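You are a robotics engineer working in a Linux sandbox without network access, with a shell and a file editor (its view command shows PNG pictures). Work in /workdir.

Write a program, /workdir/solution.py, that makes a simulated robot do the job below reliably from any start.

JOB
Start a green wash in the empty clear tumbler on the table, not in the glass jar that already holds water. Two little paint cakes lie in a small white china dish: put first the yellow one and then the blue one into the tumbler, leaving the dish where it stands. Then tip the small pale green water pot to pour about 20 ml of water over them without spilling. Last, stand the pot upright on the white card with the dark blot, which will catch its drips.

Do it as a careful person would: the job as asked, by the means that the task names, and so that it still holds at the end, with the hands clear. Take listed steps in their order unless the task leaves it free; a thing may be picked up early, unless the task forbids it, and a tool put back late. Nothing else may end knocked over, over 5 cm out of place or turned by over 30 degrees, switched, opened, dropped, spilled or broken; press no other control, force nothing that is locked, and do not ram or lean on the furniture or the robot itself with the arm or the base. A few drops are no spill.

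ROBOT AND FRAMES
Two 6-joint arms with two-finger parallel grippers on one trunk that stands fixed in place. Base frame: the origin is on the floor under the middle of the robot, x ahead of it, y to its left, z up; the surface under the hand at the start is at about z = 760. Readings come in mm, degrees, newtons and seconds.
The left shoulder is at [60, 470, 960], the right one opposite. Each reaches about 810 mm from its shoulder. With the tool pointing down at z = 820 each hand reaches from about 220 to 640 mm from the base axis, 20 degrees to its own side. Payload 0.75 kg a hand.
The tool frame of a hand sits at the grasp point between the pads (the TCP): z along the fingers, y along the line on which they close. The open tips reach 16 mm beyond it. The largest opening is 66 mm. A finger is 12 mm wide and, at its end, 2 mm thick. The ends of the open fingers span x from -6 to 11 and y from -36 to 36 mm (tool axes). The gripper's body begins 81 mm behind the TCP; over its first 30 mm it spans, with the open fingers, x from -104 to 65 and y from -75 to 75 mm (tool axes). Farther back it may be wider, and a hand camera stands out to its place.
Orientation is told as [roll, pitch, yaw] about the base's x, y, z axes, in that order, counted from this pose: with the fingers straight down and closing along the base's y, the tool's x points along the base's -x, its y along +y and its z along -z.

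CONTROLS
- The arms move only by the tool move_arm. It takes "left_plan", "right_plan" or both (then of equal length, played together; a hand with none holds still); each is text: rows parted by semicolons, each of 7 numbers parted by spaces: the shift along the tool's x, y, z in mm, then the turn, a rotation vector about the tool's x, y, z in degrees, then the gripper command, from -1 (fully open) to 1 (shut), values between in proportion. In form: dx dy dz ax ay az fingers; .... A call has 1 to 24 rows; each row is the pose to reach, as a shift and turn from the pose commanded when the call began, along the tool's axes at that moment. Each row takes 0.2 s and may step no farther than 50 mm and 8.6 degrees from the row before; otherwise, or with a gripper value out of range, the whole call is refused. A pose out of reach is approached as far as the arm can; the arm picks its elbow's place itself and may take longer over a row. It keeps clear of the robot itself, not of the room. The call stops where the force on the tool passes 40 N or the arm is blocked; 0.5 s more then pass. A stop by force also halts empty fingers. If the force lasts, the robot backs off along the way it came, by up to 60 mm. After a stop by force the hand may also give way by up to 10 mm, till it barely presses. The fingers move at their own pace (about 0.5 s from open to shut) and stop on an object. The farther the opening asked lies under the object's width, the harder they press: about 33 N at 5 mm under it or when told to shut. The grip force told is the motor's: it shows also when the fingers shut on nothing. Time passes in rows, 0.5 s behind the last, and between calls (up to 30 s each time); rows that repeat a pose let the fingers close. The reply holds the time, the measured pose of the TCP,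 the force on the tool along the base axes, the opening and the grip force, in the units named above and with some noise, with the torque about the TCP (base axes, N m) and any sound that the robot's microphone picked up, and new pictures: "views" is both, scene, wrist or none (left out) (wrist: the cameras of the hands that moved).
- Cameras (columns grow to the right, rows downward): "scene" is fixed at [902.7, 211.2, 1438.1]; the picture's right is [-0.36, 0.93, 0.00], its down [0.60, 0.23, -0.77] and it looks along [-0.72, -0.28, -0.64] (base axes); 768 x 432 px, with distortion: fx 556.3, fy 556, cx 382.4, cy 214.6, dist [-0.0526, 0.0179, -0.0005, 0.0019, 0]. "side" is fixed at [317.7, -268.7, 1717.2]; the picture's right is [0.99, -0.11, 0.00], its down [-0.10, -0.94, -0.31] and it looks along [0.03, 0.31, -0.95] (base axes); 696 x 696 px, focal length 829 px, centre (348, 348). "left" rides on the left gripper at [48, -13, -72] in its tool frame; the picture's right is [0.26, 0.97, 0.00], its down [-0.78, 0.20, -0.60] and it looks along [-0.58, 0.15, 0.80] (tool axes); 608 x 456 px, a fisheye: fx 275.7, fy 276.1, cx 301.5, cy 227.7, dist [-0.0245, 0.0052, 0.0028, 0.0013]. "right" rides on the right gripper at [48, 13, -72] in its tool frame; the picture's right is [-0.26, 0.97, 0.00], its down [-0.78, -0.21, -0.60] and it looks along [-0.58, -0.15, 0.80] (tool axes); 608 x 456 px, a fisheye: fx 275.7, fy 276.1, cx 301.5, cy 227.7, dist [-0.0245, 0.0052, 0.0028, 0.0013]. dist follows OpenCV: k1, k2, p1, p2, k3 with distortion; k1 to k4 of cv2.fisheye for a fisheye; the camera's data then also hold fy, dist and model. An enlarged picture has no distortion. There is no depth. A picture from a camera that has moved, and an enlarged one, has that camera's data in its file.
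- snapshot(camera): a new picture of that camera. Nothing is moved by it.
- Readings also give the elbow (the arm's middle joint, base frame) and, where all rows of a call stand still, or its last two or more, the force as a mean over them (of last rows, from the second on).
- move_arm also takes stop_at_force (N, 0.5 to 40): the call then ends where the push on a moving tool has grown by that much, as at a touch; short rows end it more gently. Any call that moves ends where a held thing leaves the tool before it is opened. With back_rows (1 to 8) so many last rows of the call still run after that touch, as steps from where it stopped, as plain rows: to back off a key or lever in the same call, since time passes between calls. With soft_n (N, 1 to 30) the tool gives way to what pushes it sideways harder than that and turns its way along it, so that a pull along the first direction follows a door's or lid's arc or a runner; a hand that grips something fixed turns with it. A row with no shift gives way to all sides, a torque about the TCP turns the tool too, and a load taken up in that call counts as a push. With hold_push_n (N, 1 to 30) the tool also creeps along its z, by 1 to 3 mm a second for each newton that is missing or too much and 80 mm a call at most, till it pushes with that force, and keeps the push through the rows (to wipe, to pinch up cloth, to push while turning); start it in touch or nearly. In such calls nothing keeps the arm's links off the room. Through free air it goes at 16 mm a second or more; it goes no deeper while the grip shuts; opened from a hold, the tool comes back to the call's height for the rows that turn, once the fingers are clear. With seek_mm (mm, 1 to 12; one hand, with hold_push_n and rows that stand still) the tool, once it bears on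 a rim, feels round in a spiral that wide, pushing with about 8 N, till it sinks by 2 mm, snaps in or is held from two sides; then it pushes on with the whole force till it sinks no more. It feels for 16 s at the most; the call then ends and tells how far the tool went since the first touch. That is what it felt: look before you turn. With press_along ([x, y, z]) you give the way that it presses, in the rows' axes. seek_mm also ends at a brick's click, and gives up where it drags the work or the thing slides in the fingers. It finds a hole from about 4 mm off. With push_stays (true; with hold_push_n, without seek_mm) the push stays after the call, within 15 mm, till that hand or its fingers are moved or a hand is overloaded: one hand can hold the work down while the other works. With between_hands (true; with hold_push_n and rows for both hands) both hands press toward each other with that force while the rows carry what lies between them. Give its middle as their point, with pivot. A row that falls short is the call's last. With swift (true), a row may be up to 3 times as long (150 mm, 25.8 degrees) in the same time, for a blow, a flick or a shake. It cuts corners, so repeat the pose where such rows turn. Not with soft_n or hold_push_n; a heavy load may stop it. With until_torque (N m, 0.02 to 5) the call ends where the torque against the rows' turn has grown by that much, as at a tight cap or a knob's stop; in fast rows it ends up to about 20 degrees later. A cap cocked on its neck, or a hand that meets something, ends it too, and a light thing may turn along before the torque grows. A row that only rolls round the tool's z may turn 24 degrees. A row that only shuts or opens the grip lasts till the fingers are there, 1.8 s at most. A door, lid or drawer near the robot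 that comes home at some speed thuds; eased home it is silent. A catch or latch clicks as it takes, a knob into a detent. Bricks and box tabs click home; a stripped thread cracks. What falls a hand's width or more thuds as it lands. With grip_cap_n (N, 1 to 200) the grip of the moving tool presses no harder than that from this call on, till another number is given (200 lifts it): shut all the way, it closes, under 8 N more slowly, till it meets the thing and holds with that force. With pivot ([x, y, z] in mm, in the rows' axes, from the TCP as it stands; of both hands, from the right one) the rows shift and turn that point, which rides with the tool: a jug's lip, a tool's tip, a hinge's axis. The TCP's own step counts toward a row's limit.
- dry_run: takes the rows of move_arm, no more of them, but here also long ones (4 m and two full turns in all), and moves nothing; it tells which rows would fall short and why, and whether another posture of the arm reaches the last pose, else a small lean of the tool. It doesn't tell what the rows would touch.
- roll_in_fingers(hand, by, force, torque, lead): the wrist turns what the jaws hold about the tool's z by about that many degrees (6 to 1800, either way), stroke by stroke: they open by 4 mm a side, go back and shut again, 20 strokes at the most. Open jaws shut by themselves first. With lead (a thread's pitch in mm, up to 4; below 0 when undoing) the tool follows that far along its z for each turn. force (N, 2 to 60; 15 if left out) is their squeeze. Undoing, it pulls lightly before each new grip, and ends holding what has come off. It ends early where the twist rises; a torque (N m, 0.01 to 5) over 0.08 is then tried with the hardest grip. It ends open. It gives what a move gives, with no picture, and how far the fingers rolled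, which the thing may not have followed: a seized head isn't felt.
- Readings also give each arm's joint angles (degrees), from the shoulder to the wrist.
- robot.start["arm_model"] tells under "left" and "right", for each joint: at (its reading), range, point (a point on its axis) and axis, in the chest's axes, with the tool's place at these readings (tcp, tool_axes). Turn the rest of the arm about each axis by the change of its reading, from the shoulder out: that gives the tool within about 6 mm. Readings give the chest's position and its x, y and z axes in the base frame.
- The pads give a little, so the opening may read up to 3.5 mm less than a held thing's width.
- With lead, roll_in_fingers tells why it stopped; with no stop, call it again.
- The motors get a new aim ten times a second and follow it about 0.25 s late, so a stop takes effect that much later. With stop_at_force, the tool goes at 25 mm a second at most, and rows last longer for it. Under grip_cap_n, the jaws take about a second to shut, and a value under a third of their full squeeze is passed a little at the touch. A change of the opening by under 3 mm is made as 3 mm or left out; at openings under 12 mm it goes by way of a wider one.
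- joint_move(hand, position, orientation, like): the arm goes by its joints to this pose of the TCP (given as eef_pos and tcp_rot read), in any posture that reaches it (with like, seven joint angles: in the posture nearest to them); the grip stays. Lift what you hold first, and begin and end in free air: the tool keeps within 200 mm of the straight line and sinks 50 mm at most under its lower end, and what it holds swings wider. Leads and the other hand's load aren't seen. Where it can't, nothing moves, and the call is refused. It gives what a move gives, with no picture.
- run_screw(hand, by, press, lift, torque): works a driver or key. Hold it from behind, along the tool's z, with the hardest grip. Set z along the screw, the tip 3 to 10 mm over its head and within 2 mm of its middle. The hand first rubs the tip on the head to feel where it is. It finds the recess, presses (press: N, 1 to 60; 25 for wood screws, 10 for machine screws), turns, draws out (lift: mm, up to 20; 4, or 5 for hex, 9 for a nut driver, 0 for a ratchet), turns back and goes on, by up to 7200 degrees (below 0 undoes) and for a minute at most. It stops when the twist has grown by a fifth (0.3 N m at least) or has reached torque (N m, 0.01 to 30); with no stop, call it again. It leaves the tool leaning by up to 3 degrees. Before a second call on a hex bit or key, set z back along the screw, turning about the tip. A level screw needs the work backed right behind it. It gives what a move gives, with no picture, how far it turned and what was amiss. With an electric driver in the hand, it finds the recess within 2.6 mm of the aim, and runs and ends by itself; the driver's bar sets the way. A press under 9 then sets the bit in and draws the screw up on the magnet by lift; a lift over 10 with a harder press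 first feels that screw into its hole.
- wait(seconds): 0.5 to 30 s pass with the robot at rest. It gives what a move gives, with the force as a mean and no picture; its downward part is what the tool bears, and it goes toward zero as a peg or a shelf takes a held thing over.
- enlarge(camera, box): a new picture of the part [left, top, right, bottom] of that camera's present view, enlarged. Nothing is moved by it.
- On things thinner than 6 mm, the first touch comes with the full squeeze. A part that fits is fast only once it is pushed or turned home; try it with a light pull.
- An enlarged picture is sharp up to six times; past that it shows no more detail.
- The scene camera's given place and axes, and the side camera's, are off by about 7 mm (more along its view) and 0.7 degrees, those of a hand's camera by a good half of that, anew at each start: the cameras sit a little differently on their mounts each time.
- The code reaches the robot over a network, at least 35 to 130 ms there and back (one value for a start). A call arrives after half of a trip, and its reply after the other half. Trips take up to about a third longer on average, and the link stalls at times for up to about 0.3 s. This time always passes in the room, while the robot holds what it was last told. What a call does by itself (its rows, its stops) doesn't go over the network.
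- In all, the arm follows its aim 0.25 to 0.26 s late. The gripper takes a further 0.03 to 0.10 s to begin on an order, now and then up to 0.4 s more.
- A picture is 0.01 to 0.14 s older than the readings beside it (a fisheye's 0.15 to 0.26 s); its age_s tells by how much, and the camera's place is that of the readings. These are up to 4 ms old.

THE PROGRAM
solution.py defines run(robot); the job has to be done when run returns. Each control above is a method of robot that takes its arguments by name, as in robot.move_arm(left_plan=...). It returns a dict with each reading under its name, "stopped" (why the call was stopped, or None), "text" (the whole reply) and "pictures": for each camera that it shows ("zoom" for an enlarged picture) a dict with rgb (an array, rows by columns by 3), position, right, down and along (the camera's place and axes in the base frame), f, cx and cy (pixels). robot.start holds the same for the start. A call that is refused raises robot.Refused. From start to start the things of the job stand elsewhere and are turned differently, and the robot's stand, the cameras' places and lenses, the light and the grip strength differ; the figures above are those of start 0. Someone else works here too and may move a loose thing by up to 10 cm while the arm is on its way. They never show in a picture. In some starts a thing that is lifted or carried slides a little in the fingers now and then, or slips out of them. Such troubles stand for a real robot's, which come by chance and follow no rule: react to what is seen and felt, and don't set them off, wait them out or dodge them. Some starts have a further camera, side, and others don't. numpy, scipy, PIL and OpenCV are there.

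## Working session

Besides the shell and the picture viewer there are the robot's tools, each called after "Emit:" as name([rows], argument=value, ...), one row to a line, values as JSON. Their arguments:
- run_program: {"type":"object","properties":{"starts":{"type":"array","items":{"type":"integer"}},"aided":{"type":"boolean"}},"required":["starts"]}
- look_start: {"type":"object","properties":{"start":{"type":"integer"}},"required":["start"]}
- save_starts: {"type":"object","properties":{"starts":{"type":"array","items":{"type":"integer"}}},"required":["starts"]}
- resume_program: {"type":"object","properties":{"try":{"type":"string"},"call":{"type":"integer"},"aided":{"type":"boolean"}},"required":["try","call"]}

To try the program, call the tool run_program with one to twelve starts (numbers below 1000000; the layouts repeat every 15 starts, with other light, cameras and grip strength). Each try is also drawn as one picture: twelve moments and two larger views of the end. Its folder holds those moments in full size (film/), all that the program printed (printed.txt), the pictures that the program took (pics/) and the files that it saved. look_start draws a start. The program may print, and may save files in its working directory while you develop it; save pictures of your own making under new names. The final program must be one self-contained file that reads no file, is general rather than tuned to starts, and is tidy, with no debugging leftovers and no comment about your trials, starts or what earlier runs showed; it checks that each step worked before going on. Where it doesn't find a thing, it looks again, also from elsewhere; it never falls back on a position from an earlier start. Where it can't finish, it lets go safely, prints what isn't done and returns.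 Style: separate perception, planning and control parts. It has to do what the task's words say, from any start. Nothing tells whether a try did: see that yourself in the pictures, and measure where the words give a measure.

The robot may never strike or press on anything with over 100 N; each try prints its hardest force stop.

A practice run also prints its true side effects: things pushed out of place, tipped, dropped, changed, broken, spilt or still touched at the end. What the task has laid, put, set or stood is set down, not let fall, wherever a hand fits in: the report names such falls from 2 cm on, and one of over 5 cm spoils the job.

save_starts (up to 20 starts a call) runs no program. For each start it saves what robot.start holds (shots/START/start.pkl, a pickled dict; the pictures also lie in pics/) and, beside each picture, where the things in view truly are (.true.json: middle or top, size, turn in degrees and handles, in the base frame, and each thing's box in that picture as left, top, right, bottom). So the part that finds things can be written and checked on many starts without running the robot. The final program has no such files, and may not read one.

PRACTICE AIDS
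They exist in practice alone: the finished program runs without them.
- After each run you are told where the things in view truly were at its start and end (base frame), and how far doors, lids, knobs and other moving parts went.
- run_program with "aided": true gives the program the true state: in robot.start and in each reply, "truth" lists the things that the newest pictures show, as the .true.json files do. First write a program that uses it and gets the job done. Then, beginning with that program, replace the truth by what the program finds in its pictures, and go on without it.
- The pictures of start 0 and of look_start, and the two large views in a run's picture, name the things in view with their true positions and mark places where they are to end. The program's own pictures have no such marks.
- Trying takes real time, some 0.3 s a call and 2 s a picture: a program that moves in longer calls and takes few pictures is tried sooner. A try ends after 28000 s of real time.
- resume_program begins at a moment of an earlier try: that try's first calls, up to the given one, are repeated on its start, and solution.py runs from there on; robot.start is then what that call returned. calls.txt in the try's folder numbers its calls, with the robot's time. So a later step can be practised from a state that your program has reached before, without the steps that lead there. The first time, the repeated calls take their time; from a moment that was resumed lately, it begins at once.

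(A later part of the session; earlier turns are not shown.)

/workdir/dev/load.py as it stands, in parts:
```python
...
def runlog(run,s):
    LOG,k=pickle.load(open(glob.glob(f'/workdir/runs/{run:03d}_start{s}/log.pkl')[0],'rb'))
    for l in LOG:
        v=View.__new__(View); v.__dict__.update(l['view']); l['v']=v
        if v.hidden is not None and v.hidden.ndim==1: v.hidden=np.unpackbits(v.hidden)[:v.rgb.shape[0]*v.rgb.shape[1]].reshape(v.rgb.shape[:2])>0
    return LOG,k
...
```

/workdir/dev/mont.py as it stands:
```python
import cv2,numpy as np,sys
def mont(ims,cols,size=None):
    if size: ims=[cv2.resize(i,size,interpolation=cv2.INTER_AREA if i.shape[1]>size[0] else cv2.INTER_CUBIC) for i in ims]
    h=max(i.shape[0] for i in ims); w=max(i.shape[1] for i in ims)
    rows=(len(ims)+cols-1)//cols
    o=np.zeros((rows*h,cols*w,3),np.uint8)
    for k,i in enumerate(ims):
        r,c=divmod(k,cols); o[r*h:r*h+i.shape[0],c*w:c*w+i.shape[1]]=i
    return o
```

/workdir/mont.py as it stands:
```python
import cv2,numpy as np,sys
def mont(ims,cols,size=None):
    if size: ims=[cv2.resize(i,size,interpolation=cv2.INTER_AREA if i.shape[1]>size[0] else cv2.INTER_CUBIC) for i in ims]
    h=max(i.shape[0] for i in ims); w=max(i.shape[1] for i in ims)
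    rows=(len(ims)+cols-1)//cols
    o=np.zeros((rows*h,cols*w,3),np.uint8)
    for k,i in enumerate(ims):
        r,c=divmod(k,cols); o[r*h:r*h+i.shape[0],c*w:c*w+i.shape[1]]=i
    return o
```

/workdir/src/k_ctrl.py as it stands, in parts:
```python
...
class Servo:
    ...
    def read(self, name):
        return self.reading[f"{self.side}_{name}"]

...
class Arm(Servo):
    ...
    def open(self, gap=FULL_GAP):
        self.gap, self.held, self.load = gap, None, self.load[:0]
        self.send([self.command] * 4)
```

```bash
cd /workdir && cat src/i_clear.py src/j_plan.py; cat dev/dbg.py
```

```text
# ======================================================================================
# Planning: room to move
# ======================================================================================

PLATFORM_FRONT, PLATFORM_TOP = 190.0, 850.0
CARRY_Z, TRAVEL_Z = TABLE_Z + 38.0, TABLE_Z + 120.0
TUMBLER_INSIDE = np.array([[32.3, 11.0], [37.2, 92.0]])
TUMBLER_OUTSIDE = np.array([[34.5, 0.0], [39.7, 92.0]])
FOOTPRINTS = {"dish": 37.0, "tumbler": 65.0, "pot": 35.0, "card": 78.0}
DISH_OUTLINE = np.array([[20, 0], [34, 15], [37, 24.6], [35.2, 24.6], [32, 16], [18, 4]])


class Solid:
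    """Signed distance from an upright round thing, given by its outline of (radius, height) pairs."""

    STEP, BELOW = 0.25, 10.0

    def __init__(self, outline):
        closed = np.vstack([[0, outline[0, 1]], outline, [0, outline[-1, 1]]])
        mask = cv2.fillPoly(np.zeros((900, 600), np.uint8), [self._cells(closed).astype(np.int32)], 1)
        inside, outside = (cv2.distanceTransform(m, cv2.DIST_L2, cv2.DIST_MASK_PRECISE) for m in (mask, 1 - mask))
        self.field = (outside - inside) * self.STEP

    def _cells(self, pairs):
        return np.clip(np.round((pairs + [0, self.BELOW]) / self.STEP), 0, [599, 899]).astype(int)

    def distance(self, xy, points):
        local = points - on_table(xy)
        cells = self._cells(np.stack([np.hypot(local[..., 0], local[..., 1]), local[..., 2]], -1))
        return self.field[cells[..., 1], cells[..., 0]]


SOLIDS = {"dish": Solid(DISH_OUTLINE), "tumbler": Solid(TUMBLER_OUTSIDE), "pot": Solid(POT_OUTSIDE)}


def without(places, name):
    return {other: xy for other, xy in places.items() if other != name}


def clearance(points, places):
    """Distance of each point from the table, the robot's platform and the things at their places."""
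    platform = np.hypot(np.maximum(points[..., 0] - PLATFORM_FRONT, 0), np.maximum(points[..., 2] - PLATFORM_TOP, 0))
    things = [SOLIDS[name].distance(xy, points) for name, xy in places.items() if name in SOLIDS]
    return np.min([points[..., 2] - TABLE_Z, platform, *things], axis=0)


def least_clearance(tools, points, places):
    return min(clearance(apply(tool, points), places).min() for tool in tools)


def cake_distance(cake, points):
    beyond = np.abs(apply(inverse(cake), points)) - CAKE_HALF
    return np.linalg.norm(np.maximum(beyond, 0), axis=-1) + np.minimum(beyond.max(-1), 0)


def at_height(tool, points, height):
    """The pose lifted or lowered till the lowest of the points that ride on it is at the height."""
    return shifted(tool, UP * (height - apply(tool, points)[:, 2].min()))


def raised(tool, points, height=TRAVEL_Z):
    """The pose lifted to that height, unless it is higher already."""
    return at_height(tool, points, max(height, apply(tool, points)[:, 2].min()))


def overhead(model, tips, spin=0.0):
    """The posture with the fingertips at a point and the tool as steep as the arm's reach allows."""
    for slant in range(0, 51, 5):
        q = model.joints(tool_at(tips, slanted(model.radial(tips), slant, spin)), margin=6)
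        if q is not None:
            return q
    raise Trouble("a place to look from is out of reach")


def route(model, start, goal, points):
    """Postures from start to goal, arched so that the points sink under neither end's nor the travel height."""
    part = np.linspace(0, 1, 21)[:, None]
    for arch in range(0, 30, 2):
        path = start + part * (goal - start) - arch * np.sin(np.pi * part) * np.eye(6)[1]
        lowest = [apply(model.tool(q), points)[:, 2].min() for q in path]
        if min(lowest) > min(lowest[0], lowest[-1], TRAVEL_Z) - 4:
            return path
    raise Trouble("no way was found that stays above the things on the table")


def plan_set_down(model, tool, held, load, spots, places):
    """Tool poses that carry a held thing, as low as may be, to rest level on the first spot with room for it."""
    points = np.vstack([hand_points(np.ptp(load[:, 1]) + 24), load])
    level = swing_to(tool[:3, :3] @ held[:3, 2], UP) @ tool[:3, :3]
    for xy in spots:
        axes = about_z(model.radial(xy) - model.radial(tool[:3, 3])) @ level
        at = load @ axes.T
        size = np.linalg.norm(at[:, :2] - at[:, :2].mean(0), axis=1).max()
        if any(np.linalg.norm(xy - place) < FOOTPRINTS[name] + size + 22 for name, place in places.items()):
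            continue
        rest = pose(on_table(xy) - [*at[:, :2].mean(0), at[:, 2].min()], axes)
        for height in (CARRY_Z, TRAVEL_Z):
            way = [raised(tool, points, height), raised(rest, points, height), rest]
            if (model.trace(straight(*way), margin=3) is not None
                    and least_clearance(straight(*way[:2], shifted(rest, UP * 14)), points, places) > 10):
                return way
    raise Trouble("there is no free place within reach")


# ======================================================================================
# Planning: taking a cake and letting it into the tumbler
# ======================================================================================

SIDE_PLAY = 4.0
RELEASE_PLAY = 2.5
WALL_MARGIN = 2.5
HOVER = 22.0


def grip_risks(cake, other, places, axes, width):
    """Places for the fingertips round a cake, for given tool axes, and the risk of a miss at each."""
    down = unit(axes[:, 1] * axes[2, 1] - UP)
    along = np.cross(axes[:, 1], down)
    half_length, half_height = (np.abs(way @ cake[:3, :3]) @ CAKE_HALF for way in (along, down))
    offset, aside, bite = (grid.ravel() for grid in np.meshgrid(
        np.arange(-11, 11.1, 1.0), np.arange(-1.5, 1.6, 0.75), np.arange(3, 7.1, 0.75)))
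    tips = (cake[:3, 3] + offset[:, None] * along + aside[:, None] * axes[:, 1]
            + (bite - half_height)[:, None] * down)
    shape = np.vstack([finger_corners(gap, np.arange(0, 25, 4)).reshape(-1, 3) for gap in (width, width + 2 * SIDE_PLAY)])
    points = tips[:, None] + (np.vstack([shape, shape * [1, -1, 1]]) - TIP_MIDDLE) @ axes.T
    margins = [clearance(points, places).min(1) + 2.0, bite - 2.5, half_length - np.abs(offset),
               SIDE_PLAY - np.abs(aside)]
    if other is not None:
        margins.append(cake_distance(other, points).min(1))
    return tips, np.exp(-np.array(margins)).sum(0) + 0.002 * np.abs(offset)


def plan_cake_grip(model, cake, other, places):
    """The tool pose in which to shut the fingers on a cake, and the cake's width between them."""
    options = []
    for axis in np.flatnonzero(np.abs(cake[2, :3]) < 0.65):
        width = 2 * CAKE_HALF[axis]
        for sign, roll, slant in itertools.product((1, -1), (0.0, 0.5), range(-30, 31, 6)):
            closing = unit(sign * cake[:3, axis] * [1, 1, 1 - roll])
            forward = turn(closing * slant) @ unit(closing * closing[2] - UP)
            axes = np.c_[np.cross(closing, forward), closing, forward]
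            grip = tool_at(cake[:3, 3], axes)
            path = model.trace(straight(grip, grip @ pose(-UP * HOVER), shifted(grip, UP * 110), step=30), margin=3)
            if path is not None:
                tips, risks = grip_risks(cake, other, places, axes, width)
                cost = risks.min() + 0.2 * discomfort(path) + 0.002 * abs(slant) + 0.1 * roll + 0.15 * (width > 20)
                options.append((cost, tool_at(tips[risks.argmin()], axes), width))
    for cost, grip, width in sorted(options, key=lambda option: option[0]):
        hand = hand_points(width + 2 * SIDE_PLAY)
        way = [grip, grip @ pose(-UP * HOVER)]
        if cost < 6 and least_clearance(way, hand[hand[:, 2] < -15], places) > 6:
            return grip, width
    raise Trouble("the fingers find no room to take the cake")


def lies_on(upper, lower):
    """Whether one cake rests on the other."""
    surface = apply(upper, box_points(-CAKE_HALF, CAKE_HALF, 2))
    return upper[2, 3] > lower[2, 3] + 3 and cake_distance(lower, surface).min() < 3


def cake_in_hand(tool, cake):
    """A gripped cake on the tool, squared up by the pads: its pose, with z as it was upward, and its corners."""
    held = inverse(tool) @ cake
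    across = held[:3, np.abs(held[1, :3]).argmax()]
    held = pose(held[:3, 3] * [1, 0, 1], swing_to(across, [0, np.sign(across[1]), 0]) @ held[:3, :3])
    upward = np.abs(cake[2, :3]).argmax()
    return pose(held[:3, 3], swing_to(UP, held[:3, upward] * np.sign(cake[2, upward]))), apply(held, CAKE_CORNERS)


def deepest_entry(xy, axes, points):
    """The pose with these axes that brings the points, which ride on the tool, deepest into the tumbler."""
    rim = TUMBLER_INSIDE[-1, 1]
    offsets = (np.indices((25, 25)).reshape(2, -1).T - 12) * 1.25
    entries = np.c_[offsets, np.full(len(offsets), rim)]
    shape = (points - TIP_MIDDLE) @ axes.T
    depth = np.full(len(entries), -20.0)
    for step in 48 * 0.5 ** np.arange(8):
        at = (entries + (depth + step)[:, None] * axes[:, 2])[:, None] + shape
        wall = radius_at(TUMBLER_INSIDE, at[..., 2]) - np.hypot(at[..., 0], at[..., 1])
        depth += step * (np.maximum(at[..., 2] - rim, wall).min(1) > WALL_MARGIN)
    best = depth.argmax()
    return tool_at(on_table(xy) + entries[best] + depth[best] * axes[:, 2], axes)


def backed_out(tool, points, height):
    """The pose drawn back along the fingers till all the points that ride on it are at the height."""
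    return tool @ pose(UP * (height - apply(tool, points)[:, 2].min()) / tool[2, 2])


def plan_release(model, like, held, width, places):
    """The lowest pose in the tumbler in which the fingers can still open. Held: the cake's corners on the tool."""
    xy, gap = places["tumbler"], width + 2 * RELEASE_PLAY
    fingers = finger_corners(gap, np.arange(0, 70, 2.5))[:, 2:].reshape(-1, 3)
    points = np.vstack([fingers, fingers * [1, -1, 1], held])
    options = []
    for spin in (0, 90, -90, 150, -150):
        for slant in range(0, 52, 3):
            axes = slanted(model.radial(xy), slant, spin)
            if model.joints(tool_at(on_table(xy, TUMBLER_HEIGHT) + 20 * axes[:, 2], axes), margin=2) is None:
                continue
            tool = deepest_entry(xy, axes, points)
            path = model.trace(straight(tool, backed_out(tool, points, TRAVEL_Z), step=20), margin=3)
            if path is not None and least_clearance([tool], BODY, places) > 5:
                fall = apply(tool, held)[:, 2].mean() - TABLE_Z - TUMBLER_INSIDE[0, 1]
                options.append((fall + 2 * discomfort(path) + abs(spin) / 60 + abs(path[0, 5] - like[5]) / 200, tool))
                break
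    if not options:
        raise Trouble("the tumbler is out of reach")
    return min(options, key=lambda option: option[0])[1]


# ======================================================================================
# Planning: taking, tipping and standing the pot
# ======================================================================================

POT_WIDTH = 2 * POT_OUTSIDE[:, 0].max()
POT_GRIPS = ((41.0, 27.0), (46.0, 31.0), (35.0, 25.0))
LIP_OVERHANG, STANDOFF, RIM_MARGIN = 14.0, 82.0, 10.0


def tilt_of(thing):
    return angle_between(thing[:3, 2], UP)


def pot_in_hand(slant, height):
    """The pot's pose on a tool that takes its belly aslant, with the hand camera above its mouth."""
    return inverse(pose([-3.0, 0.0, height], slanted(0, slant, 180)))


def laden_points(held):
    return np.vstack([hand_points(POT_WIDTH), apply(held, POT_POINTS)])


def upright_axes(held, azimuth, tilt=0.0, side=1, lean=0.0):
    """Tool axes, facing the azimuth, at which the held pot is tilted by so much.

    The tilt comes mostly from a roll of the wrist to one side; a share of it, the lean, flattens the tool.
    """
    own = angle_between(held[:3, 2], -UP)
    slant = own + lean * tilt
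    s, t = np.radians([own, slant])
    roll = np.arccos(np.clip((np.cos(np.radians(tilt)) - np.cos(s) * np.cos(t)) / (np.sin(s) * np.sin(t)), -1, 1))
    return slanted(azimuth, slant, 180 - azimuth_of(held[:3, 2]) + side * np.degrees(roll))


def standing_tool(held, foot, azimuth):
    """The tool pose at which the held pot stands upright with its foot at a point."""
    axes = upright_axes(held, azimuth)
    return pose(foot - axes @ held[:3, 3], axes)


def standing_options(model, held, foot, places):
    """(cost, azimuth, tool pose) for the ways in which a hand can be at a standing pot."""
    hand, options = hand_points(FULL_GAP), []
    for azimuth in model.radial(foot) + np.arange(-120, 121, 8):
        tool = standing_tool(held, foot, azimuth)
        path = model.trace(straight(tool, raised(tool, hand), step=25), margin=3)
        if path is not None:
            room = least_clearance([tool], hand, without(places, "pot"))
            if room > 7:
                options.append((discomfort(path) + np.exp((7 - room) / 6), azimuth, tool))
    return sorted(options, key=lambda option: option[0])


def lip_of(pot):
    """The lowest point of a tilted pot's lip, and the level way that the water runs off it."""
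    low = unit(-pot[2, :3] * [1, 1, 0])
    return apply(pot, POT_OUTSIDE[-1, 0] * low + POT_MOUTH[1] * UP), unit(pot[:3, 2] * [1, 1, 0])


def pouring_tools(held, xy, style, tilts):
    """Tool poses for these tilts, as low as the tumbler's rim allows.

    The upright pot is beside the tumbler. Before any water runs its lip is past the tumbler's
    middle, because the water clings to the lip and curls back under the pot.
    """
    azimuth, side, lean = style
    points, tools = laden_points(held), []
    for tilt in tilts:
        lip, way = lip_of(pose(np.zeros(3), upright_axes(held, azimuth, max(tilt, 1.0), side, lean)) @ held)
        aim = on_table(xy) + LIP_OVERHANG * way - np.interp(tilt, [0, 34], [STANDOFF, 0]) * heading(azimuth)
        tool = pose(aim - lip, upright_axes(held, azimuth, tilt, side, lean))
        at = apply(tool, points) - on_table(xy)
        beside = np.maximum(np.hypot(at[:, 0], at[:, 1]) - TUMBLER_OUTSIDE[-1, 0] - RIM_MARGIN, 0)
        tools.append(shifted(tool, UP * np.max(TUMBLER_OUTSIDE[-1, 1] + RIM_MARGIN - 0.7 * beside - at[:, 2])))
    return tools


def stream_clearance(tool, held):
    """How far the hand stays from the falling water."""
    lip, way = lip_of(tool @ held)
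    at = apply(tool, hand_points(POT_WIDTH)) - lip
    at = at[at[:, 2] < 3] * [1, 1, 0]
    return np.linalg.norm(at - np.clip(at @ way, 0, 10)[:, None] * way, axis=1).min(initial=50.0)


def pouring_options(model, held, places, tilt):
    """(cost, style, tool pose with the pot upright) for the ways in which an arm can tip the pot so far."""
    xy, tilts, options = places["tumbler"], np.linspace(0, tilt + 3, 12), []
    for side, lean in itertools.product((1, -1), (0.0, 0.08, 0.16, 0.24)):
        facing_x = pouring_tools(held, xy, (0.0, side, lean), tilts)
        if tilt_of(facing_x[-1] @ held) < tilt + 2 or min(stream_clearance(tool, held) for tool in facing_x[7:]) < 10:
            continue
        fall = np.mean([lip_of(tool @ held)[0][2] for tool in facing_x[7:]]) - TABLE_Z - TUMBLER_HEIGHT
        for azimuth in model.radial(xy) + np.arange(-96, 97, 8):
            about_tumbler = pose(on_table(xy), about_z(azimuth)) @ pose(-on_table(xy))
            tools = [about_tumbler @ tool for tool in facing_x]
            path = model.trace(tools, margin=3)
            if path is not None and least_clearance(tools[::2], BODY, without(places, "pot")) > 8:
                options.append((discomfort(path) + fall / 30, (azimuth, side, lean), tools[0]))
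    return sorted(options, key=lambda option: option[0])


def plan_carry(model, held, start, goal, places):
    """(cost, postures) that take the pot, nearly upright and as low as may be, to over or under a tool pose."""
    points = laden_points(held)
    for height in (CARRY_Z, TRAVEL_Z):
        ends = [model.joints(at_height(tool, points, height), margin=-2) for tool in (start, goal)]
        if any(q is None for q in ends):
            continue
        tools = [at_height(model.tool(q), points, height) for q in np.linspace(*ends, 11)]
        tilt = max(tilt_of(tool @ held) for tool in tools[1:])
        if tilt < 20 and least_clearance(tools, points, without(places, "pot")) > 11:
            path = model.trace(straight(start, *tools, step=20), margin=-4)
            if path is not None:
                return tilt / 30 + (height - CARRY_Z) / 100, path
    return None


def next_option(model, held, start, options, places):
    """(cost, choice, tool pose, postures) of the best of the options that the pot can be carried to, or None."""
    best = None
    for cost, choice, goal in options:
        if best is not None and cost > best[0]:
            break
        carry = plan_carry(model, held, start, goal, places)
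        if carry is not None and (best is None or cost + carry[0] < best[0]):
            best = (cost + carry[0], choice, goal, carry[1])
    return best


def plan_pot_grip(model, places, tilt, to_card):
    """(cost, pot on the tool, azimuth) of the best grip for a pour to this tilt and the card, as asked, or None."""
    best = None
    for rank, grip in enumerate(POT_GRIPS):
        held = pot_in_hand(*grip)
        stages = [pouring_options(model, held, places, tilt)] if tilt else []
        if to_card:
            stages.append(standing_options(model, held, on_table(places["card"], CARD_THICKNESS), places))
        if not all(stages):
            continue
        for cost, azimuth, tool in standing_options(model, held, on_table(places["pot"]), places):
            cost += 0.3 * rank
            if best is not None and cost + sum(options[0][0] for options in stages) > best[0]:
                break
            for options in stages:
                step = next_option(model, held, tool, options, places)
                if step is None:
                    break
                cost, tool = cost + step[0], step[2]
            else:
                best = (cost, held, azimuth) if best is None or cost < best[0] else best
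    return best



import pickle,time,traceback
np.set_printoptions(suppress=True,precision=2,linewidth=200)
LOG=[];MOVES=[];NOTES=[];STAGE=['']
def keep(tag,view,**k):
    d=dict(view.__dict__); d['hidden']=None if view.hidden is None else np.packbits(view.hidden); LOG.append(dict(tag=tag,view=d,stage=STAGE[0],n=len(MOVES),**k))
def say(*a): NOTES.append(f'[{len(MOVES)}/{len(LOG)}] '+' '.join(str(np.round(x,2)) if isinstance(x,(float,np.floating,np.ndarray)) else str(x) for x in a))
def wrap(owner,name,after):
    g=globals(); f=getattr(owner,name) if owner else g[name]
    def w(*a,**k):
        r=f(*a,**k); after(r,*a,**k); return r
    setattr(owner,name,w) if owner else g.__setitem__(name,w)
_send=Servo.send
def _logged(self,commands,**o):
    b=self.joints; c0=self.command.copy(); t0=self.reading['clock']; r=_send(self,commands,**o)
    MOVES.append(dict(side=self.side,stage=STAGE[0],before=b,c0=c0,cmds=np.array(commands),after=self.joints,t0=t0,t=self.reading['clock'],stopped=self.reading['stopped'],F=self.read('wrist_force'),gap=self.read('finger_gap'),pose=self.pose,text=self.reading['text'],truth=self.reading.get('truth')))
    if self.reading['stopped']: say('STOP',self.reading['stopped'])
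    for line in self.reading['text'].split('\n'):
        if 'sound' in line or 'hear' in line: say('SOUND',line[:150])
    return r
Servo.send=_logged
wrap(Arm,'look',lambda r,a:(keep('look',r,side=a.side,located=a.located,tool=a.pose,truth=a.reading.get('truth')),a.table is not None and not a.located and say('NOT LOCATED',getattr(r,'info',0))))
wrap(Arm,'enlarge',lambda r,a,*x:keep('zoom',r,side=a.side))
wrap(Room,'fixed_views',lambda r,*x:[keep('fixed',v) for v in r])
wrap(Room,'find',lambda r,room,*v:say('find',r,room.places))
wrap(Room,'rescale',lambda r,room,v,rad:say('rescale',rad))
wrap(Arm,'shut',lambda r,a,f:say('shut',r,'tips',apply(a.pose,TIP_MIDDLE)))
wrap(Arm,'open',lambda r,a,*g:say('open',a.read('finger_gap'),'tips',apply(a.pose,TIP_MIDDLE)))
wrap(Arm,'glide',lambda r,a,*t,**k:say('glide',apply(t[-1],TIP_MIDDLE),'miss',apply(a.pose,TIP_MIDDLE)-apply(t[-1],TIP_MIDDLE),pose_gap(a.pose,t[-1])[1],'F',a.read('wrist_force')))
wrap(None,'fit_rim',lambda r,v,e,*x:say('rim',e.__name__,*r))
wrap(None,'fit_card',lambda r,*x:say('card',*r))
wrap(None,'fit_pot',lambda r,v,g,**k:say('pot',r[0][:3,3],'tilt',tilt_of(r[0]),'sup',r[1],'from guess',(inverse(g)@r[0])[:3,3],angle_between(g[:3,2],r[0][:3,2])))
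wrap(None,'water_left',lambda r,v,p:say('level',r,getattr(v,'info',0)))
wrap(None,'fit_cake',lambda r,v,c,*x:say('cake',c,None if r is None else f'{r[:3,3]} long {r[:3,0]} up {r[:3,2]}',getattr(v[0],'info',0)))
wrap(None,'paint_within',lambda r,v,c,*x:say('paint',c,r))
wrap(None,'plan_cake_grip',lambda r,*x:say('plan grip',apply(r[0],TIP_MIDDLE),'x',r[0][:3,0],'z',r[0][:3,2],r[1]))
wrap(None,'plan_release',lambda r,*x:say('plan release',apply(r,TIP_MIDDLE),'x',r[:3,0],'z',r[:3,2]))
wrap(Bench,'recover',lambda r,*x:say('RECOVERED'))
_att=Bench.attempt
def _attempt(self,step):
    STAGE[0]=step.__name__; say('=====',STAGE[0],'clock',self.arm.reading['clock'],'cpu',time.process_time()); return _att(self,step)
Bench.attempt=_attempt
wrap(None,'plan_set_down',lambda r,*x:say('plan set down',*[apply(t,TIP_MIDDLE) for t in r]))
wrap(None,'cake_spots',lambda r,v,c,n:say('spots',c,r))
wrap(Pot,'tip',lambda r,p,st,e:say('tip',st,'to',e,'got',tilt_of(p.bench.arm.pose@p.bench.arm.held),'lip',lip_of(p.bench.arm.pose@p.bench.arm.held)[0],'clock',p.bench.arm.reading['clock']))
wrap(Pot,'gauge',lambda r,p:p.poured and say('POURED',p.poured,'fill',p.fill,'tilt',p.steepest,'hb',p.held_back))
_ref=Room.refresh
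def _refresh(self,views):
    b=dict(self.places); _ref(self,views)
    for n in b:
        if np.any(b[n]!=self.places[n]): say('MOVED',n,b[n],self.places[n])
Room.refresh=_refresh
_init=Trouble.__init__
def _ti(self,*a): _init(self,*a); say('TROUBLE',*a)
Trouble.__init__=_ti
def dump(**k):
    pickle.dump((LOG,dict(k,moves=MOVES)),open('log.pkl','wb')); open('notes.txt','w').write('\n'.join(NOTES)+'\n')
_run=run
def run(robot):
    try: _run(robot)
    finally: dump()
```

```bash
cd /workdir && cp -r src old/src_040 && cat v/n.sh && grep -n "STOP" -A14 runs/040_start47/notes.txt | cut -c1-220 | head -40; echo; grep -n "STOP" -B3 -A6 runs/040_start57/notes.txt | cut -c1-220 | head -30; cat dev/load.py; cat v/t33.py
```

```text
#!/bin/bash
# brief notes of a run: v/n.sh RUN [start]
for d in /workdir/runs/$1_start${2:-*}; do echo "$(basename $d) $(grep -E "level|POURED|TROUBLE|MOVED|STOP|SOUND|NOT LOC|INJECT" $d/notes.txt | sed 's/np.float..//g; s/ (array.*//; s/ wanted.*//' | cut -c1-80 | head -${3:-16} | tr '\n' ';')"; done
131:[138/74] STOP stopped in row 8 (right hand): the held thing left the tool; the commanded pose is now the measured one
132-[138/74] TROUBLE the right arm was stopped: stopped in row 8 (right hand): the held thing left the tool; the commanded pose is now the measured one
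133-[139/74] RECOVERED
134-[140/77] pot [361.87 -33.86 798.86] tilt 0.14 sup 0.0 from guess [0. 0. 0.] 0.0
135-[140/77] pot [356.85 -16.02 792.66] tilt 19.3 sup 0.0 from guess [0. 0. 0.] 0.0
136-[140/77] pot [360.63 -34.45 789.58] tilt 0.72 sup 0.0 from guess [0. 0. 0.] 0.0
137-[140/77] pot [364.38 -52.81 793.12] tilt 20.7 sup 0.0 from guess [0. 0. 0.] 0.0
138-[140/77] pot [356.9  -16.14 782.66] tilt 19.3 sup 0.0 from guess [0. 0. 0.] 0.0
139-[140/77] pot [360.68 -34.57 779.58] tilt 0.72 sup 0.0 from guess [0. 0. 0.] 0.0
140-[140/77] pot [364.43 -52.93 783.13] tilt 20.7 sup 0.0 from guess [0. 0. 0.] 0.0
141-[140/77] pot [356.96 -16.27 770.67] tilt 19.3 sup 0.0 from guess [0. 0. 0.] 0.0
142-[140/77] pot [360.74 -34.71 767.59] tilt 0.72 sup 0.0 from guess [0. 0. 0.] 0.0
143-[140/77] pot [364.49 -53.06 771.13] tilt 20.7 sup 0.0 from guess [0. 0. 0.] 0.0
144-[140/77] TROUBLE the pot is not made out in the fingers
145-[141/77] RECOVERED

30-[33/16] glide [516.79  87.17 761.79] miss [ 1.11 -1.06  1.63] 0.57 F [-12.4, 9.1, 4.6]
31-[34/16] open 36.8 tips [517.89  86.1  763.41]
32-[36/16] open 65.8 tips [516.41  87.13 871.98]
33:[37/16] STOP stopped in row 4 (left hand): the force on the tool passed its limit at 40 N (the readings are from after the stop); the commanded pose is now the measured one
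34-[37/16] TROUBLE the left arm was stopped: stopped in row 4 (left hand): the force on the tool passed its limit at 40 N (the readings are from after the stop); the commanded pose is now the measured one
35-[39/16] open 65.8 tips [516.05  88.2  879.29]
36-[39/16] RECOVERED
37-[42/18] rim white_edge [476.54 148.6 ] 36.99 0.98
38-[44/22] rim white_edge [476.44 148.36] 36.93 0.95
39-[44/22] cake yellow [472.18 149.39 768.2 ] long [-0.01  1.    0.03] up [ 0.04 -0.03  1.  ] 0.31
import sys,time,pickle,glob,os
sys.path.insert(0,'/workdir/dev')
from mont import mont
for _f in sorted(glob.glob('/workdir/src/*.py')): exec(compile(open(_f).read(),_f,'exec'))
np.set_printoptions(suppress=True,precision=2,linewidth=200)
STARTS=[0,3,7,12,14,19,20,26]
def rpose(r,h): return pose(r[h+'_eef_pos'],Rotation.from_euler('xyz',r[h+'_tcp_rot'],degrees=True).as_matrix()@TOOL_DOWN)
def getlog(s):
    L=pickle.load(open(f'/workdir/runs/007_start{s}/log.pkl','rb'))
    for l in L: l['v']=View(l['pic'])
    return L
def located(s):
    f=f'/workdir/v/loc{s}.pkl'; L=getlog(s)
    if not os.path.exists(f):
        for l in L:
            if not l['zoom']: l['v'].balance()
        t=time.time()
        hands=[[l['v'] for l in L if l['cam']==h and l['tag'] in('survey','start')][::-1] for h in('left','right')]
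        M,placed=map_table([l['v'] for l in L if l['tag']=='clear'],hands); print(s,'map',len(placed),'of',6+sum(l['tag']=='clear' for l in L),round(time.time()-t,1))
        for k,l in enumerate(L):
            v=l['v']
            if l['tag'].endswith('w'):
                ref=hands[l['cam']=='right'][0]; v.pose=v.told@inverse(ref.told)@ref.pose
                t=time.time();ok=M.locate(v); ok or print('   ',l['tag'],ok,getattr(v,'info',0),round(time.time()-t,1))
            if l['zoom']: p=L[k-1]['v']; v.pose=p.pose@inverse(p.told)@v.told; v.gain=p.gain
        pickle.dump([(l['v'].pose,l['v'].gain) for l in L],open(f,'wb'))
    for l,(p,g) in zip(L,pickle.load(open(f,'rb'))): l['v'].pose=p; l['v'].gain=g
    return L
def gettruth(s): return {t['name']:t for t in pickle.load(open(f'/workdir/runs/007_start{s}/log.pkl','rb'))[0]['read']['truth']}
from plot import plot
def runlog(run,s):
    LOG,k=pickle.load(open(glob.glob(f'/workdir/runs/{run:03d}_start{s}/log.pkl')[0],'rb'))
    for l in LOG:
        v=View.__new__(View); v.__dict__.update(l['view']); l['v']=v
        if v.hidden is not None and v.hidden.ndim==1: v.hidden=np.unpackbits(v.hidden)[:v.rgb.shape[0]*v.rgb.shape[1]].reshape(v.rgb.shape[:2])>0
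    return LOG,k
def show(ims,cols,size=None): cv2.imwrite('/workdir/v/a.png',mont(ims,cols,size)[...,::-1])
exec(open('/workdir/dev/load.py').read())
import re
# independent re-measure of the water: the standing pot at the end
run=int(sys.argv[1])
for d in sorted(glob.glob(f'/workdir/runs/{run:03d}_start*')):
    s=int(d.split('start')[-1]); L,k=runlog(run,s); N=open(d+'/notes.txt').read()
    m=re.findall(r'POURED ([\d.]+) fill ([\d.]+)',N)
    if not m: print(s,'no pour'); continue
    m=m[-1]; p=re.findall(r'\[\d+/(\d+)\] pot \[ *([-\d.]+) +([-\d.]+) +760\. *\] tilt 0.0',N)[-1]
    z=L[int(p[0])-1]['v']; pot,sup=fit_pot(z,pose(on_table([float(p[1]),float(p[2])],1.3)),standing=True)
    w=water_left(z,pot); gaps=[x['gap'] for x in k['moves'] if x['gap']>35 and x['gap']<50 and x['stage'] in('pour','put_on_card')]
    print(s,'program',m[0],'| standing',w and round(float(m[1])-w,1),'sup',round(sup,2),'| gap',min(gaps),max(gaps),'| maxF',max(np.linalg.norm(x['F']) for x in k['moves']).round())
```

```bash
cd /workdir && cat dev/inj.py; echo ------; cat dev/inj2.py; grep -h "STOP" runs/0*/notes.txt | cut -c1-200 | sed 's/^\[[0-9/]*\] //' | sort | uniq -c | sort -rn | head -20
```

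```text
# ---- fault injection for testing the recovery paths (dev only)
LAYS={0:(483,-3),1:(419,74),2:(338,45),3:(286,230),4:(539,85),5:(493,3),6:(451,80),7:(484,50),8:(370,-6),9:(400,-14),10:(407,10),11:(487,-1),12:(354,78),13:(470,67),14:(337,39)}
POTS={0:(471,-132),1:(530,-172),2:(440,-54),3:(438,167),4:(511,-57),5:(488,-94),6:(492,-29),7:(489,-167),8:(475,-142),9:(479,-122),10:(536,-143),11:(542,-132),12:(461,-47),13:(487,-86),14:(418,-74)}
INJ=dict(lay=None,done=set())
_run2=run
def run(robot):
    robot.start['pictures'].pop('side',None); _run2(robot)
_survey=Bench.survey
def survey(self):
    _survey(self); P=self.places
    INJ['lay']=min(LAYS,key=lambda k:np.linalg.norm(P['tumbler']-LAYS[k])+np.linalg.norm(P['pot']-POTS[k])); say('LAYOUT',INJ['lay'],list(self.room.cameras))
    INJ['bench']=self
Bench.survey=survey
def drop(arm):
    say('INJECT drop at',apply(arm.pose,TIP_MIDDLE)); arm.gap=arm.read('finger_gap')+8; arm.send([arm.command]*3); arm.gap=0.0; arm.send([arm.command]*6)
_move=Arm.move
def move(self,path,pace,turn_pace):
    b=INJ.get('bench'); plan=DROPS.get(INJ['lay'])
    if b and plan and path is not None and b.in_hand==plan[0] and 'drop' not in INJ['done']:
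        INJ['n']=INJ.get('n',0)+1
        if INJ['n']==plan[1]:
            INJ['done'].add('drop'); k=max(2,int(len(path)*plan[2])); _move(self,path[:k],pace,turn_pace); drop(self); path=path[min(k,len(path)-1):]
    _move(self,path,pace,turn_pace)
Arm.move=move
# layout: (thing, which move while held, how far along it)
DROPS={1:('yellow cake',3,0.4),2:('blue cake',1,1.0),6:('yellow cake',2,0.5),7:('blue cake',3,0.5),12:('yellow cake',4,0.9),13:('pot',2,0.5),10:('yellow cake',3,0.8)}
_foa=Cakes.for_other_arm
Cakes.for_other_arm=lambda self:(self.bench.arm.side=='left') if INJ['lay'] in(9,) else _foa(self)
_po=pouring_options
def pouring_options(model,*a): return [] if INJ['lay']==11 and model.shoulder[1]<0 else _po(model,*a)
_so=standing_options
def standing_options(model,held,foot,places):
    return [] if INJ['lay']==4 and model.shoulder[1]>0 and np.linalg.norm(foot[:2]-places['card'])<3 else _so(model,held,foot,places)
------

# ---- falsified places (dev only)
LAYS={0:(483,-3),1:(419,74),2:(338,45),3:(286,230),4:(539,85),5:(493,3),6:(451,80),7:(484,50),8:(370,-6),9:(400,-14),10:(407,10),11:(487,-1),12:(354,78),13:(470,67),14:(337,39)}
POTS={0:(471,-132),1:(530,-172),2:(440,-54),3:(438,167),4:(511,-57),5:(488,-94),6:(492,-29),7:(489,-167),8:(475,-142),9:(479,-122),10:(536,-143),11:(542,-132),12:(461,-47),13:(487,-86),14:(418,-74)}
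INJ=dict(lay=None,done=set())
PLAN={0:[('survey','dish',(-60,-70)),('pot lifted','tumbler',(-30,90)),('poured','card',(20,20))],
      1:[('yellow held','tumbler',(-70,-60)),('gauged','pot',(-30,80)),('poured','card',(-50,-80))],
      2:[('gauged','pot',(70,-60)),('blue held','tumbler',(14,-10)),('yellow in','blue cake',(80,-50))],
      5:[('survey','tumbler',(-90,30)),('yellow in','pot',(-30,30)),('carried','tumbler',(12,-9))],
      7:[('blue aside','dish',(14,12)),('gauged','pot',(9,-9)),('poured','card',(90,30))],
      8:[('blue aside','dish',(-40,60)),('carried','tumbler',(40,-30)),('stood','card',(40,0))],
      9:[('survey','card',(-60,-60)),('survey','pot',(-20,-90)),('yellow held','tumbler',(25,25))],
      12:[('survey','dish',(25,0)),('pot lifted','tumbler',(20,-20)),('gauged','pot',(-25,-20))]}
def moment(name):
    b=INJ['bench']
    for k,(when,thing,d) in enumerate(PLAN.get(INJ['lay'],[])):
        if when==name and k not in INJ['done']:
            INJ['done'].add(k); D=b.places if thing in FINDERS else b.last_known
            D[thing]=D[thing]+d; say('INJECT',name,thing,d)
_survey=Bench.survey
def survey(self):
    _survey(self); P=self.places
    INJ['lay']=min(LAYS,key=lambda k:np.linalg.norm(P['tumbler']-LAYS[k])+np.linalg.norm(P['pot']-POTS[k])); say('LAYOUT',INJ['lay'],list(self.room.cameras))
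    if INJ['lay'] in (0,1,2,7,8): self.room.cameras.pop('side',None)
    INJ['bench']=self; moment('survey')
Bench.survey=survey
wrap(Cakes,'grip',lambda r,c,colour,*a:moment(colour+' held') if colour=='yellow' or 'yellow cake' in c.bench.last_known else None)
wrap(Bench,'set_down',lambda r,b,*a,**k:moment('blue aside'))
wrap(Cakes,'put_in',lambda r,c,colour:moment(colour+' in'))
wrap(Pot,'gauge',lambda r,p:moment('poured' if p.poured else 'gauged'))
wrap(Pot,'pick',lambda r,p,*a:moment('pot lifted'))
wrap(Pot,'carry',lambda r,p,*a:moment('carried'))
wrap(Pot,'stand',lambda r,p:moment('stood'))
      1 STOP stopped in row 9 (right hand): the held thing left the tool; the commanded pose is now the measured one
      1 STOP stopped in row 8 (right hand): the held thing left the tool; the commanded pose is now the measured one
      1 STOP stopped in row 4 (left hand): the force on the tool passed its limit at 40 N (the readings are from after the stop); the commanded pose is now the measured one
```

```bash
cd /workdir && cat > v/t40.py <<'E'
exec(open('/workdir/dev/load.py').read())
L,k=runlog(40,47)
for i in range(134,146):
    m=k['moves'][i]; print(i,m['side'],round(m['t'],1),m['gap'],m['stopped'] and m['stopped'][:60], m['F'], m['pose'][:3,3])
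print(k['moves'][137]['text'])
L,k=runlog(40,57)
for i in range(34,39):
    m=k['moves'][i]; print(i,m['side'],round(m['t'],1),m['gap'],m['stopped'] and m['stopped'][:60], m['F'], m['before'],m['after'],len(m['cmds']))
print(k['moves'][36]['text'])
E
python3 v/t40.py; ls runs/040_start57; cat runs/040_start57/printed.txt | head
```

```text
134 right 344.4 45.9 None [-4.3, -4.0, 5.4] [443.56 -54.78 788.42]
135 right 346.2 45.9 None [-0.7, 0.5, -9.8] [443.66 -54.78 823.32]
136 right 347.2 45.9 None [-2.1, -0.1, -1.6] [443.96 -54.68 823.72]
137 right 352.1 4.2 stopped in row 8 (right hand): the held thing left the tool; [-2.9, -2.3, 0.7] [363.2  -36.37 828.41]
138 right 353.1 4.2 None [-2.0, -2.1, 0.1] [363.3  -36.27 828.51]
139 right 354.1 4.2 None [-1.9, -2.1, -0.3] [363.3  -36.27 828.51]
140 right 357.2 4.2 None [-0.8, -1.5, -0.1] [363.42 -37.12 828.11]
141 right 358.2 4.2 None [-3.8, -2.8, 0.7] [363.52 -37.02 828.21]
142 right 361.5 4.2 None [-3.7, -2.5, 0.6] [363.66 -37.12 828.42]
143 right 362.5 4.2 None [-3.9, -2.1, -0.4] [363.86 -36.92 828.32]
144 right 365.7 4.2 None [-2.0, -1.5, -0.5] [364.01 -36.67 828.34]
145 right 366.8 4.2 None [-2.6, -2.3, -0.7] [364.01 -36.57 828.34]
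clock: 352.1
left_eef_pos: [260.2, 483.4, 1064.3]
left_tcp_rot: [1.7, -1.1, 3.4]
left_wrist_force: [0.5, 1.0, -0.9]
left_ft_torque: [-0.03, 0.02, 0.06]
left_finger_gap: 66.1
left_gripper_force: 0.1
left_joint angles: [-2.0, -30.9, 0.0, 117.8, -1.7, 92.0, 1.3]
left_elbow: [-42.8, 465.9, 1247.9]
right_eef_pos: [367.1, -36.5, 833.3]
right_tcp_rot: [2.5, 42.3, -75.4]
right_wrist_force: [-2.9, -2.3, 0.7]
right_ft_torque: [0.05, 0.05, 0.04]
right_finger_gap: 4.2
right_gripper_force: 33.0
right_joint angles: [42.2, 34.5, 0.0, 95.5, 59.4, 42.0, 75.2]
right_elbow: [222.1, -323.1, 1173.9]
right joints allow a turn about the tool's z of: [100.0, -250.0]
chest position: [0.0, -0.1, 959.9]
chest axes: [[1.0, 0.0, 0.0], [0.0, 1.0, 0.0], [0.0, 0.0, 1.0]]
stopped in row 8 (right hand): the held thing left the tool; the commanded pose is now the measured one
34 left 98.5 36.8 None [-16.3, 12.9, -5.3] [ -37.13   60.5    44.42   -6.7    71.97 -120.49] [ -37.1    55.74   32.88   -6.3    88.8  -122.34] 10
35 left 100.7 65.8 None [-21.3, 15.6, -4.6] [ -37.1    55.74   32.88   -6.3    88.8  -122.34] [ -37.12   55.82   32.63   -6.41   89.14 -122.38] 4
36 left 101.9 65.8 stopped in row 4 (left hand): the force on the tool passed i [-25.1, 18.4, -4.5] [ -37.12   55.82   32.63   -6.41   89.14 -122.38] [ -37.11   54.37   34.09   -6.24   88.58 -118.69] 13
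37 left 102.9 65.8 None [-21.4, 16.4, -3.6] [ -37.11   54.37   34.09   -6.24   88.58 -118.69] [ -37.11   54.42   33.97   -6.24   88.63 -118.8 ] 2
38 left 104.2 65.8 None [-18.9, 14.0, -2.4] [ -37.11   54.42   33.97   -6.24   88.63 -118.8 ] [ -37.11   54.49   33.82   -6.24   88.71 -118.81] 4
clock: 101.9
left_eef_pos: [516.3, 97.5, 896.1]
left_tcp_rot: [0.4, 6.9, 81.6]
left_wrist_force: [-25.1, 18.4, -4.5]
left_ft_torque: [-0.11, -0.26, -0.02]
left_finger_gap: 65.8
left_gripper_force: 0.1
left_joint angles: [37.1, 54.4, 0.0, 34.0, 6.2, 88.6, 118.7]
left_elbow: [282.0, 301.9, 1086.0]
right_eef_pos: [260.2, -479.2, 1063.7]
right_tcp_rot: [0.1, -0.3, -2.8]
right_wrist_force: [2.2, -0.6, 0.0]
right_ft_torque: [0.01, -0.02, -0.05]
right_finger_gap: 66.1
right_gripper_force: 0.0
right_joint angles: [-2.8, -30.3, 0.0, 117.6, 0.1, 92.5, 0.0]
right_elbow: [-39.9, -465.0, 1249.0]
left joints allow a turn about the tool's z of: [290.0, -50.0]
chest position: [-0.1, -0.0, 959.9]
chest axes: [[1.0, 0.0, 0.0], [0.0, 1.0, 0.0], [0.0, 0.0, 1.0]]
stops so far: 1, the hardest at 40 N
stopped in row 4 (left hand): the force on the tool passed its limit at 40 N (the readings are from after the stop); the commanded pose is now the measured one
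calls.txt
film
film.png
log.pkl
notes.txt
pics
printed.txt
solution.py
Trying again: the left arm was stopped: stopped in row 4 (left hand): the force on the tool passed its limit at 40 N (the readings are from after the stop); the commanded pose is now the measured one.
Trying again: the pot has been moved.
Done: both cakes and about 19 ml of water are in the tumbler, and the pot is on the card.
```

```bash
cd /workdir && cat > v/t41.py <<'E'
exec(open('/workdir/dev/load.py').read())
rows=[]
for d in sorted(glob.glob('/workdir/runs/03[68]_start*')+glob.glob('/workdir/runs/040_start*')):
    LOG,k=pickle.load(open(d+'/log.pkl','rb'))
    for m in k['moves']: rows.append((m['after'][2],np.linalg.norm(m['F']),m['after'][4],m['stage'],d[-11:]))
a=np.array([r[:3] for r in rows])
for lo,hi in ((20,28),(28,32),(32,36),(36,40),(40,45),(45,50),(50,60),(60,80),(80,160)):
    s=(a[:,0]>=lo)&(a[:,0]<hi)
    if s.any(): print(lo,hi,s.sum(),np.percentile(a[s,1],[50,90,100]).round(0), collections.Counter(r[3] for r,x in zip(rows,s) if x).most_common(4))
print(sorted(rows,key=lambda r:-r[1])[:12])
E
python3 v/t41.py | sed 's/np.float64//g'; grep -h "shut" runs/03[68]_start*/notes.txt runs/040*/notes.txt | awk '{print $3}' | sort -n | uniq -c | tr '\n' ' '
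```

```text
20 28 10 [11. 25. 31.] [('<lambda>', 10)]
28 32 32 [23. 33. 35.] [('<lambda>', 32)]
32 36 116 [22. 32. 35.] [('<lambda>', 116)]
36 40 181 [20. 33. 39.] [('<lambda>', 170), ('put_on_card', 4), ('withdraw', 4), ('pour', 3)]
40 45 271 [17. 32. 38.] [('<lambda>', 252), ('pour', 11), ('put_on_card', 8)]
45 50 237 [16. 30. 35.] [('<lambda>', 230), ('pour', 5), ('put_on_card', 2)]
50 60 670 [11. 26. 33.] [('<lambda>', 568), ('pour', 77), ('put_on_card', 25)]
60 80 1324 [10. 21. 29.] [('<lambda>', 890), ('pour', 269), ('survey', 140), ('put_on_card', 21)]
80 160 2070 [ 9. 18. 24.] [('<lambda>', 686), ('pour', 620), ('put_on_card', 447), ('survey', 210)]
[((39.830205848450305), (38.90835385877948), (71.48250957547003), '<lambda>', '/036_start5'), ((40.895652064778986), (37.92637604622936), (80.52641290096027), '<lambda>', '038_start37'), ((41.20808652669333), (37.57472554789988), (69.63530794876459), '<lambda>', '038_start35'), ((42.67520939660556), (37.422720371453494), (68.7118521275412), '<lambda>', '/036_start5'), ((42.57036851268087), (37.28350841860245), (68.83811171626088), '<lambda>', '/036_start5'), ((41.89157762452975), (37.27479040853215), (79.96680498721079), '<lambda>', '040_start52'), ((39.713467544655614), (37.05603864419401), (81.61229647130246), '<lambda>', '040_start52'), ((42.726269474161555), (37.004594309355696), (68.29807843518667), '<lambda>', '040_start50'), ((41.777059967119555), (36.78301238343592), (69.1816124216765), '<lambda>', '040_start50'), ((38.19004034503267), (36.683920183099296), (90.02548283436066), 'pour', '038_start36'), ((40.77058487471781), (36.35409192924505), (80.1288758707325), '<lambda>', '038_start37'), ((44.28762667321807), (35.51028020165428), (67.92878650049528), '<lambda>', '038_start41')]
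      1 7.8       1 14.5      10 14.6      37 14.7      39 14.8      11 14.9       5 15.0       1 45.5       4 45.9       2 46.0       4 46.1      11 46.2       1 46.3       5 46.4       2 46.5       1 46.6       4 46.7       3 46.8       1 47.2 
```

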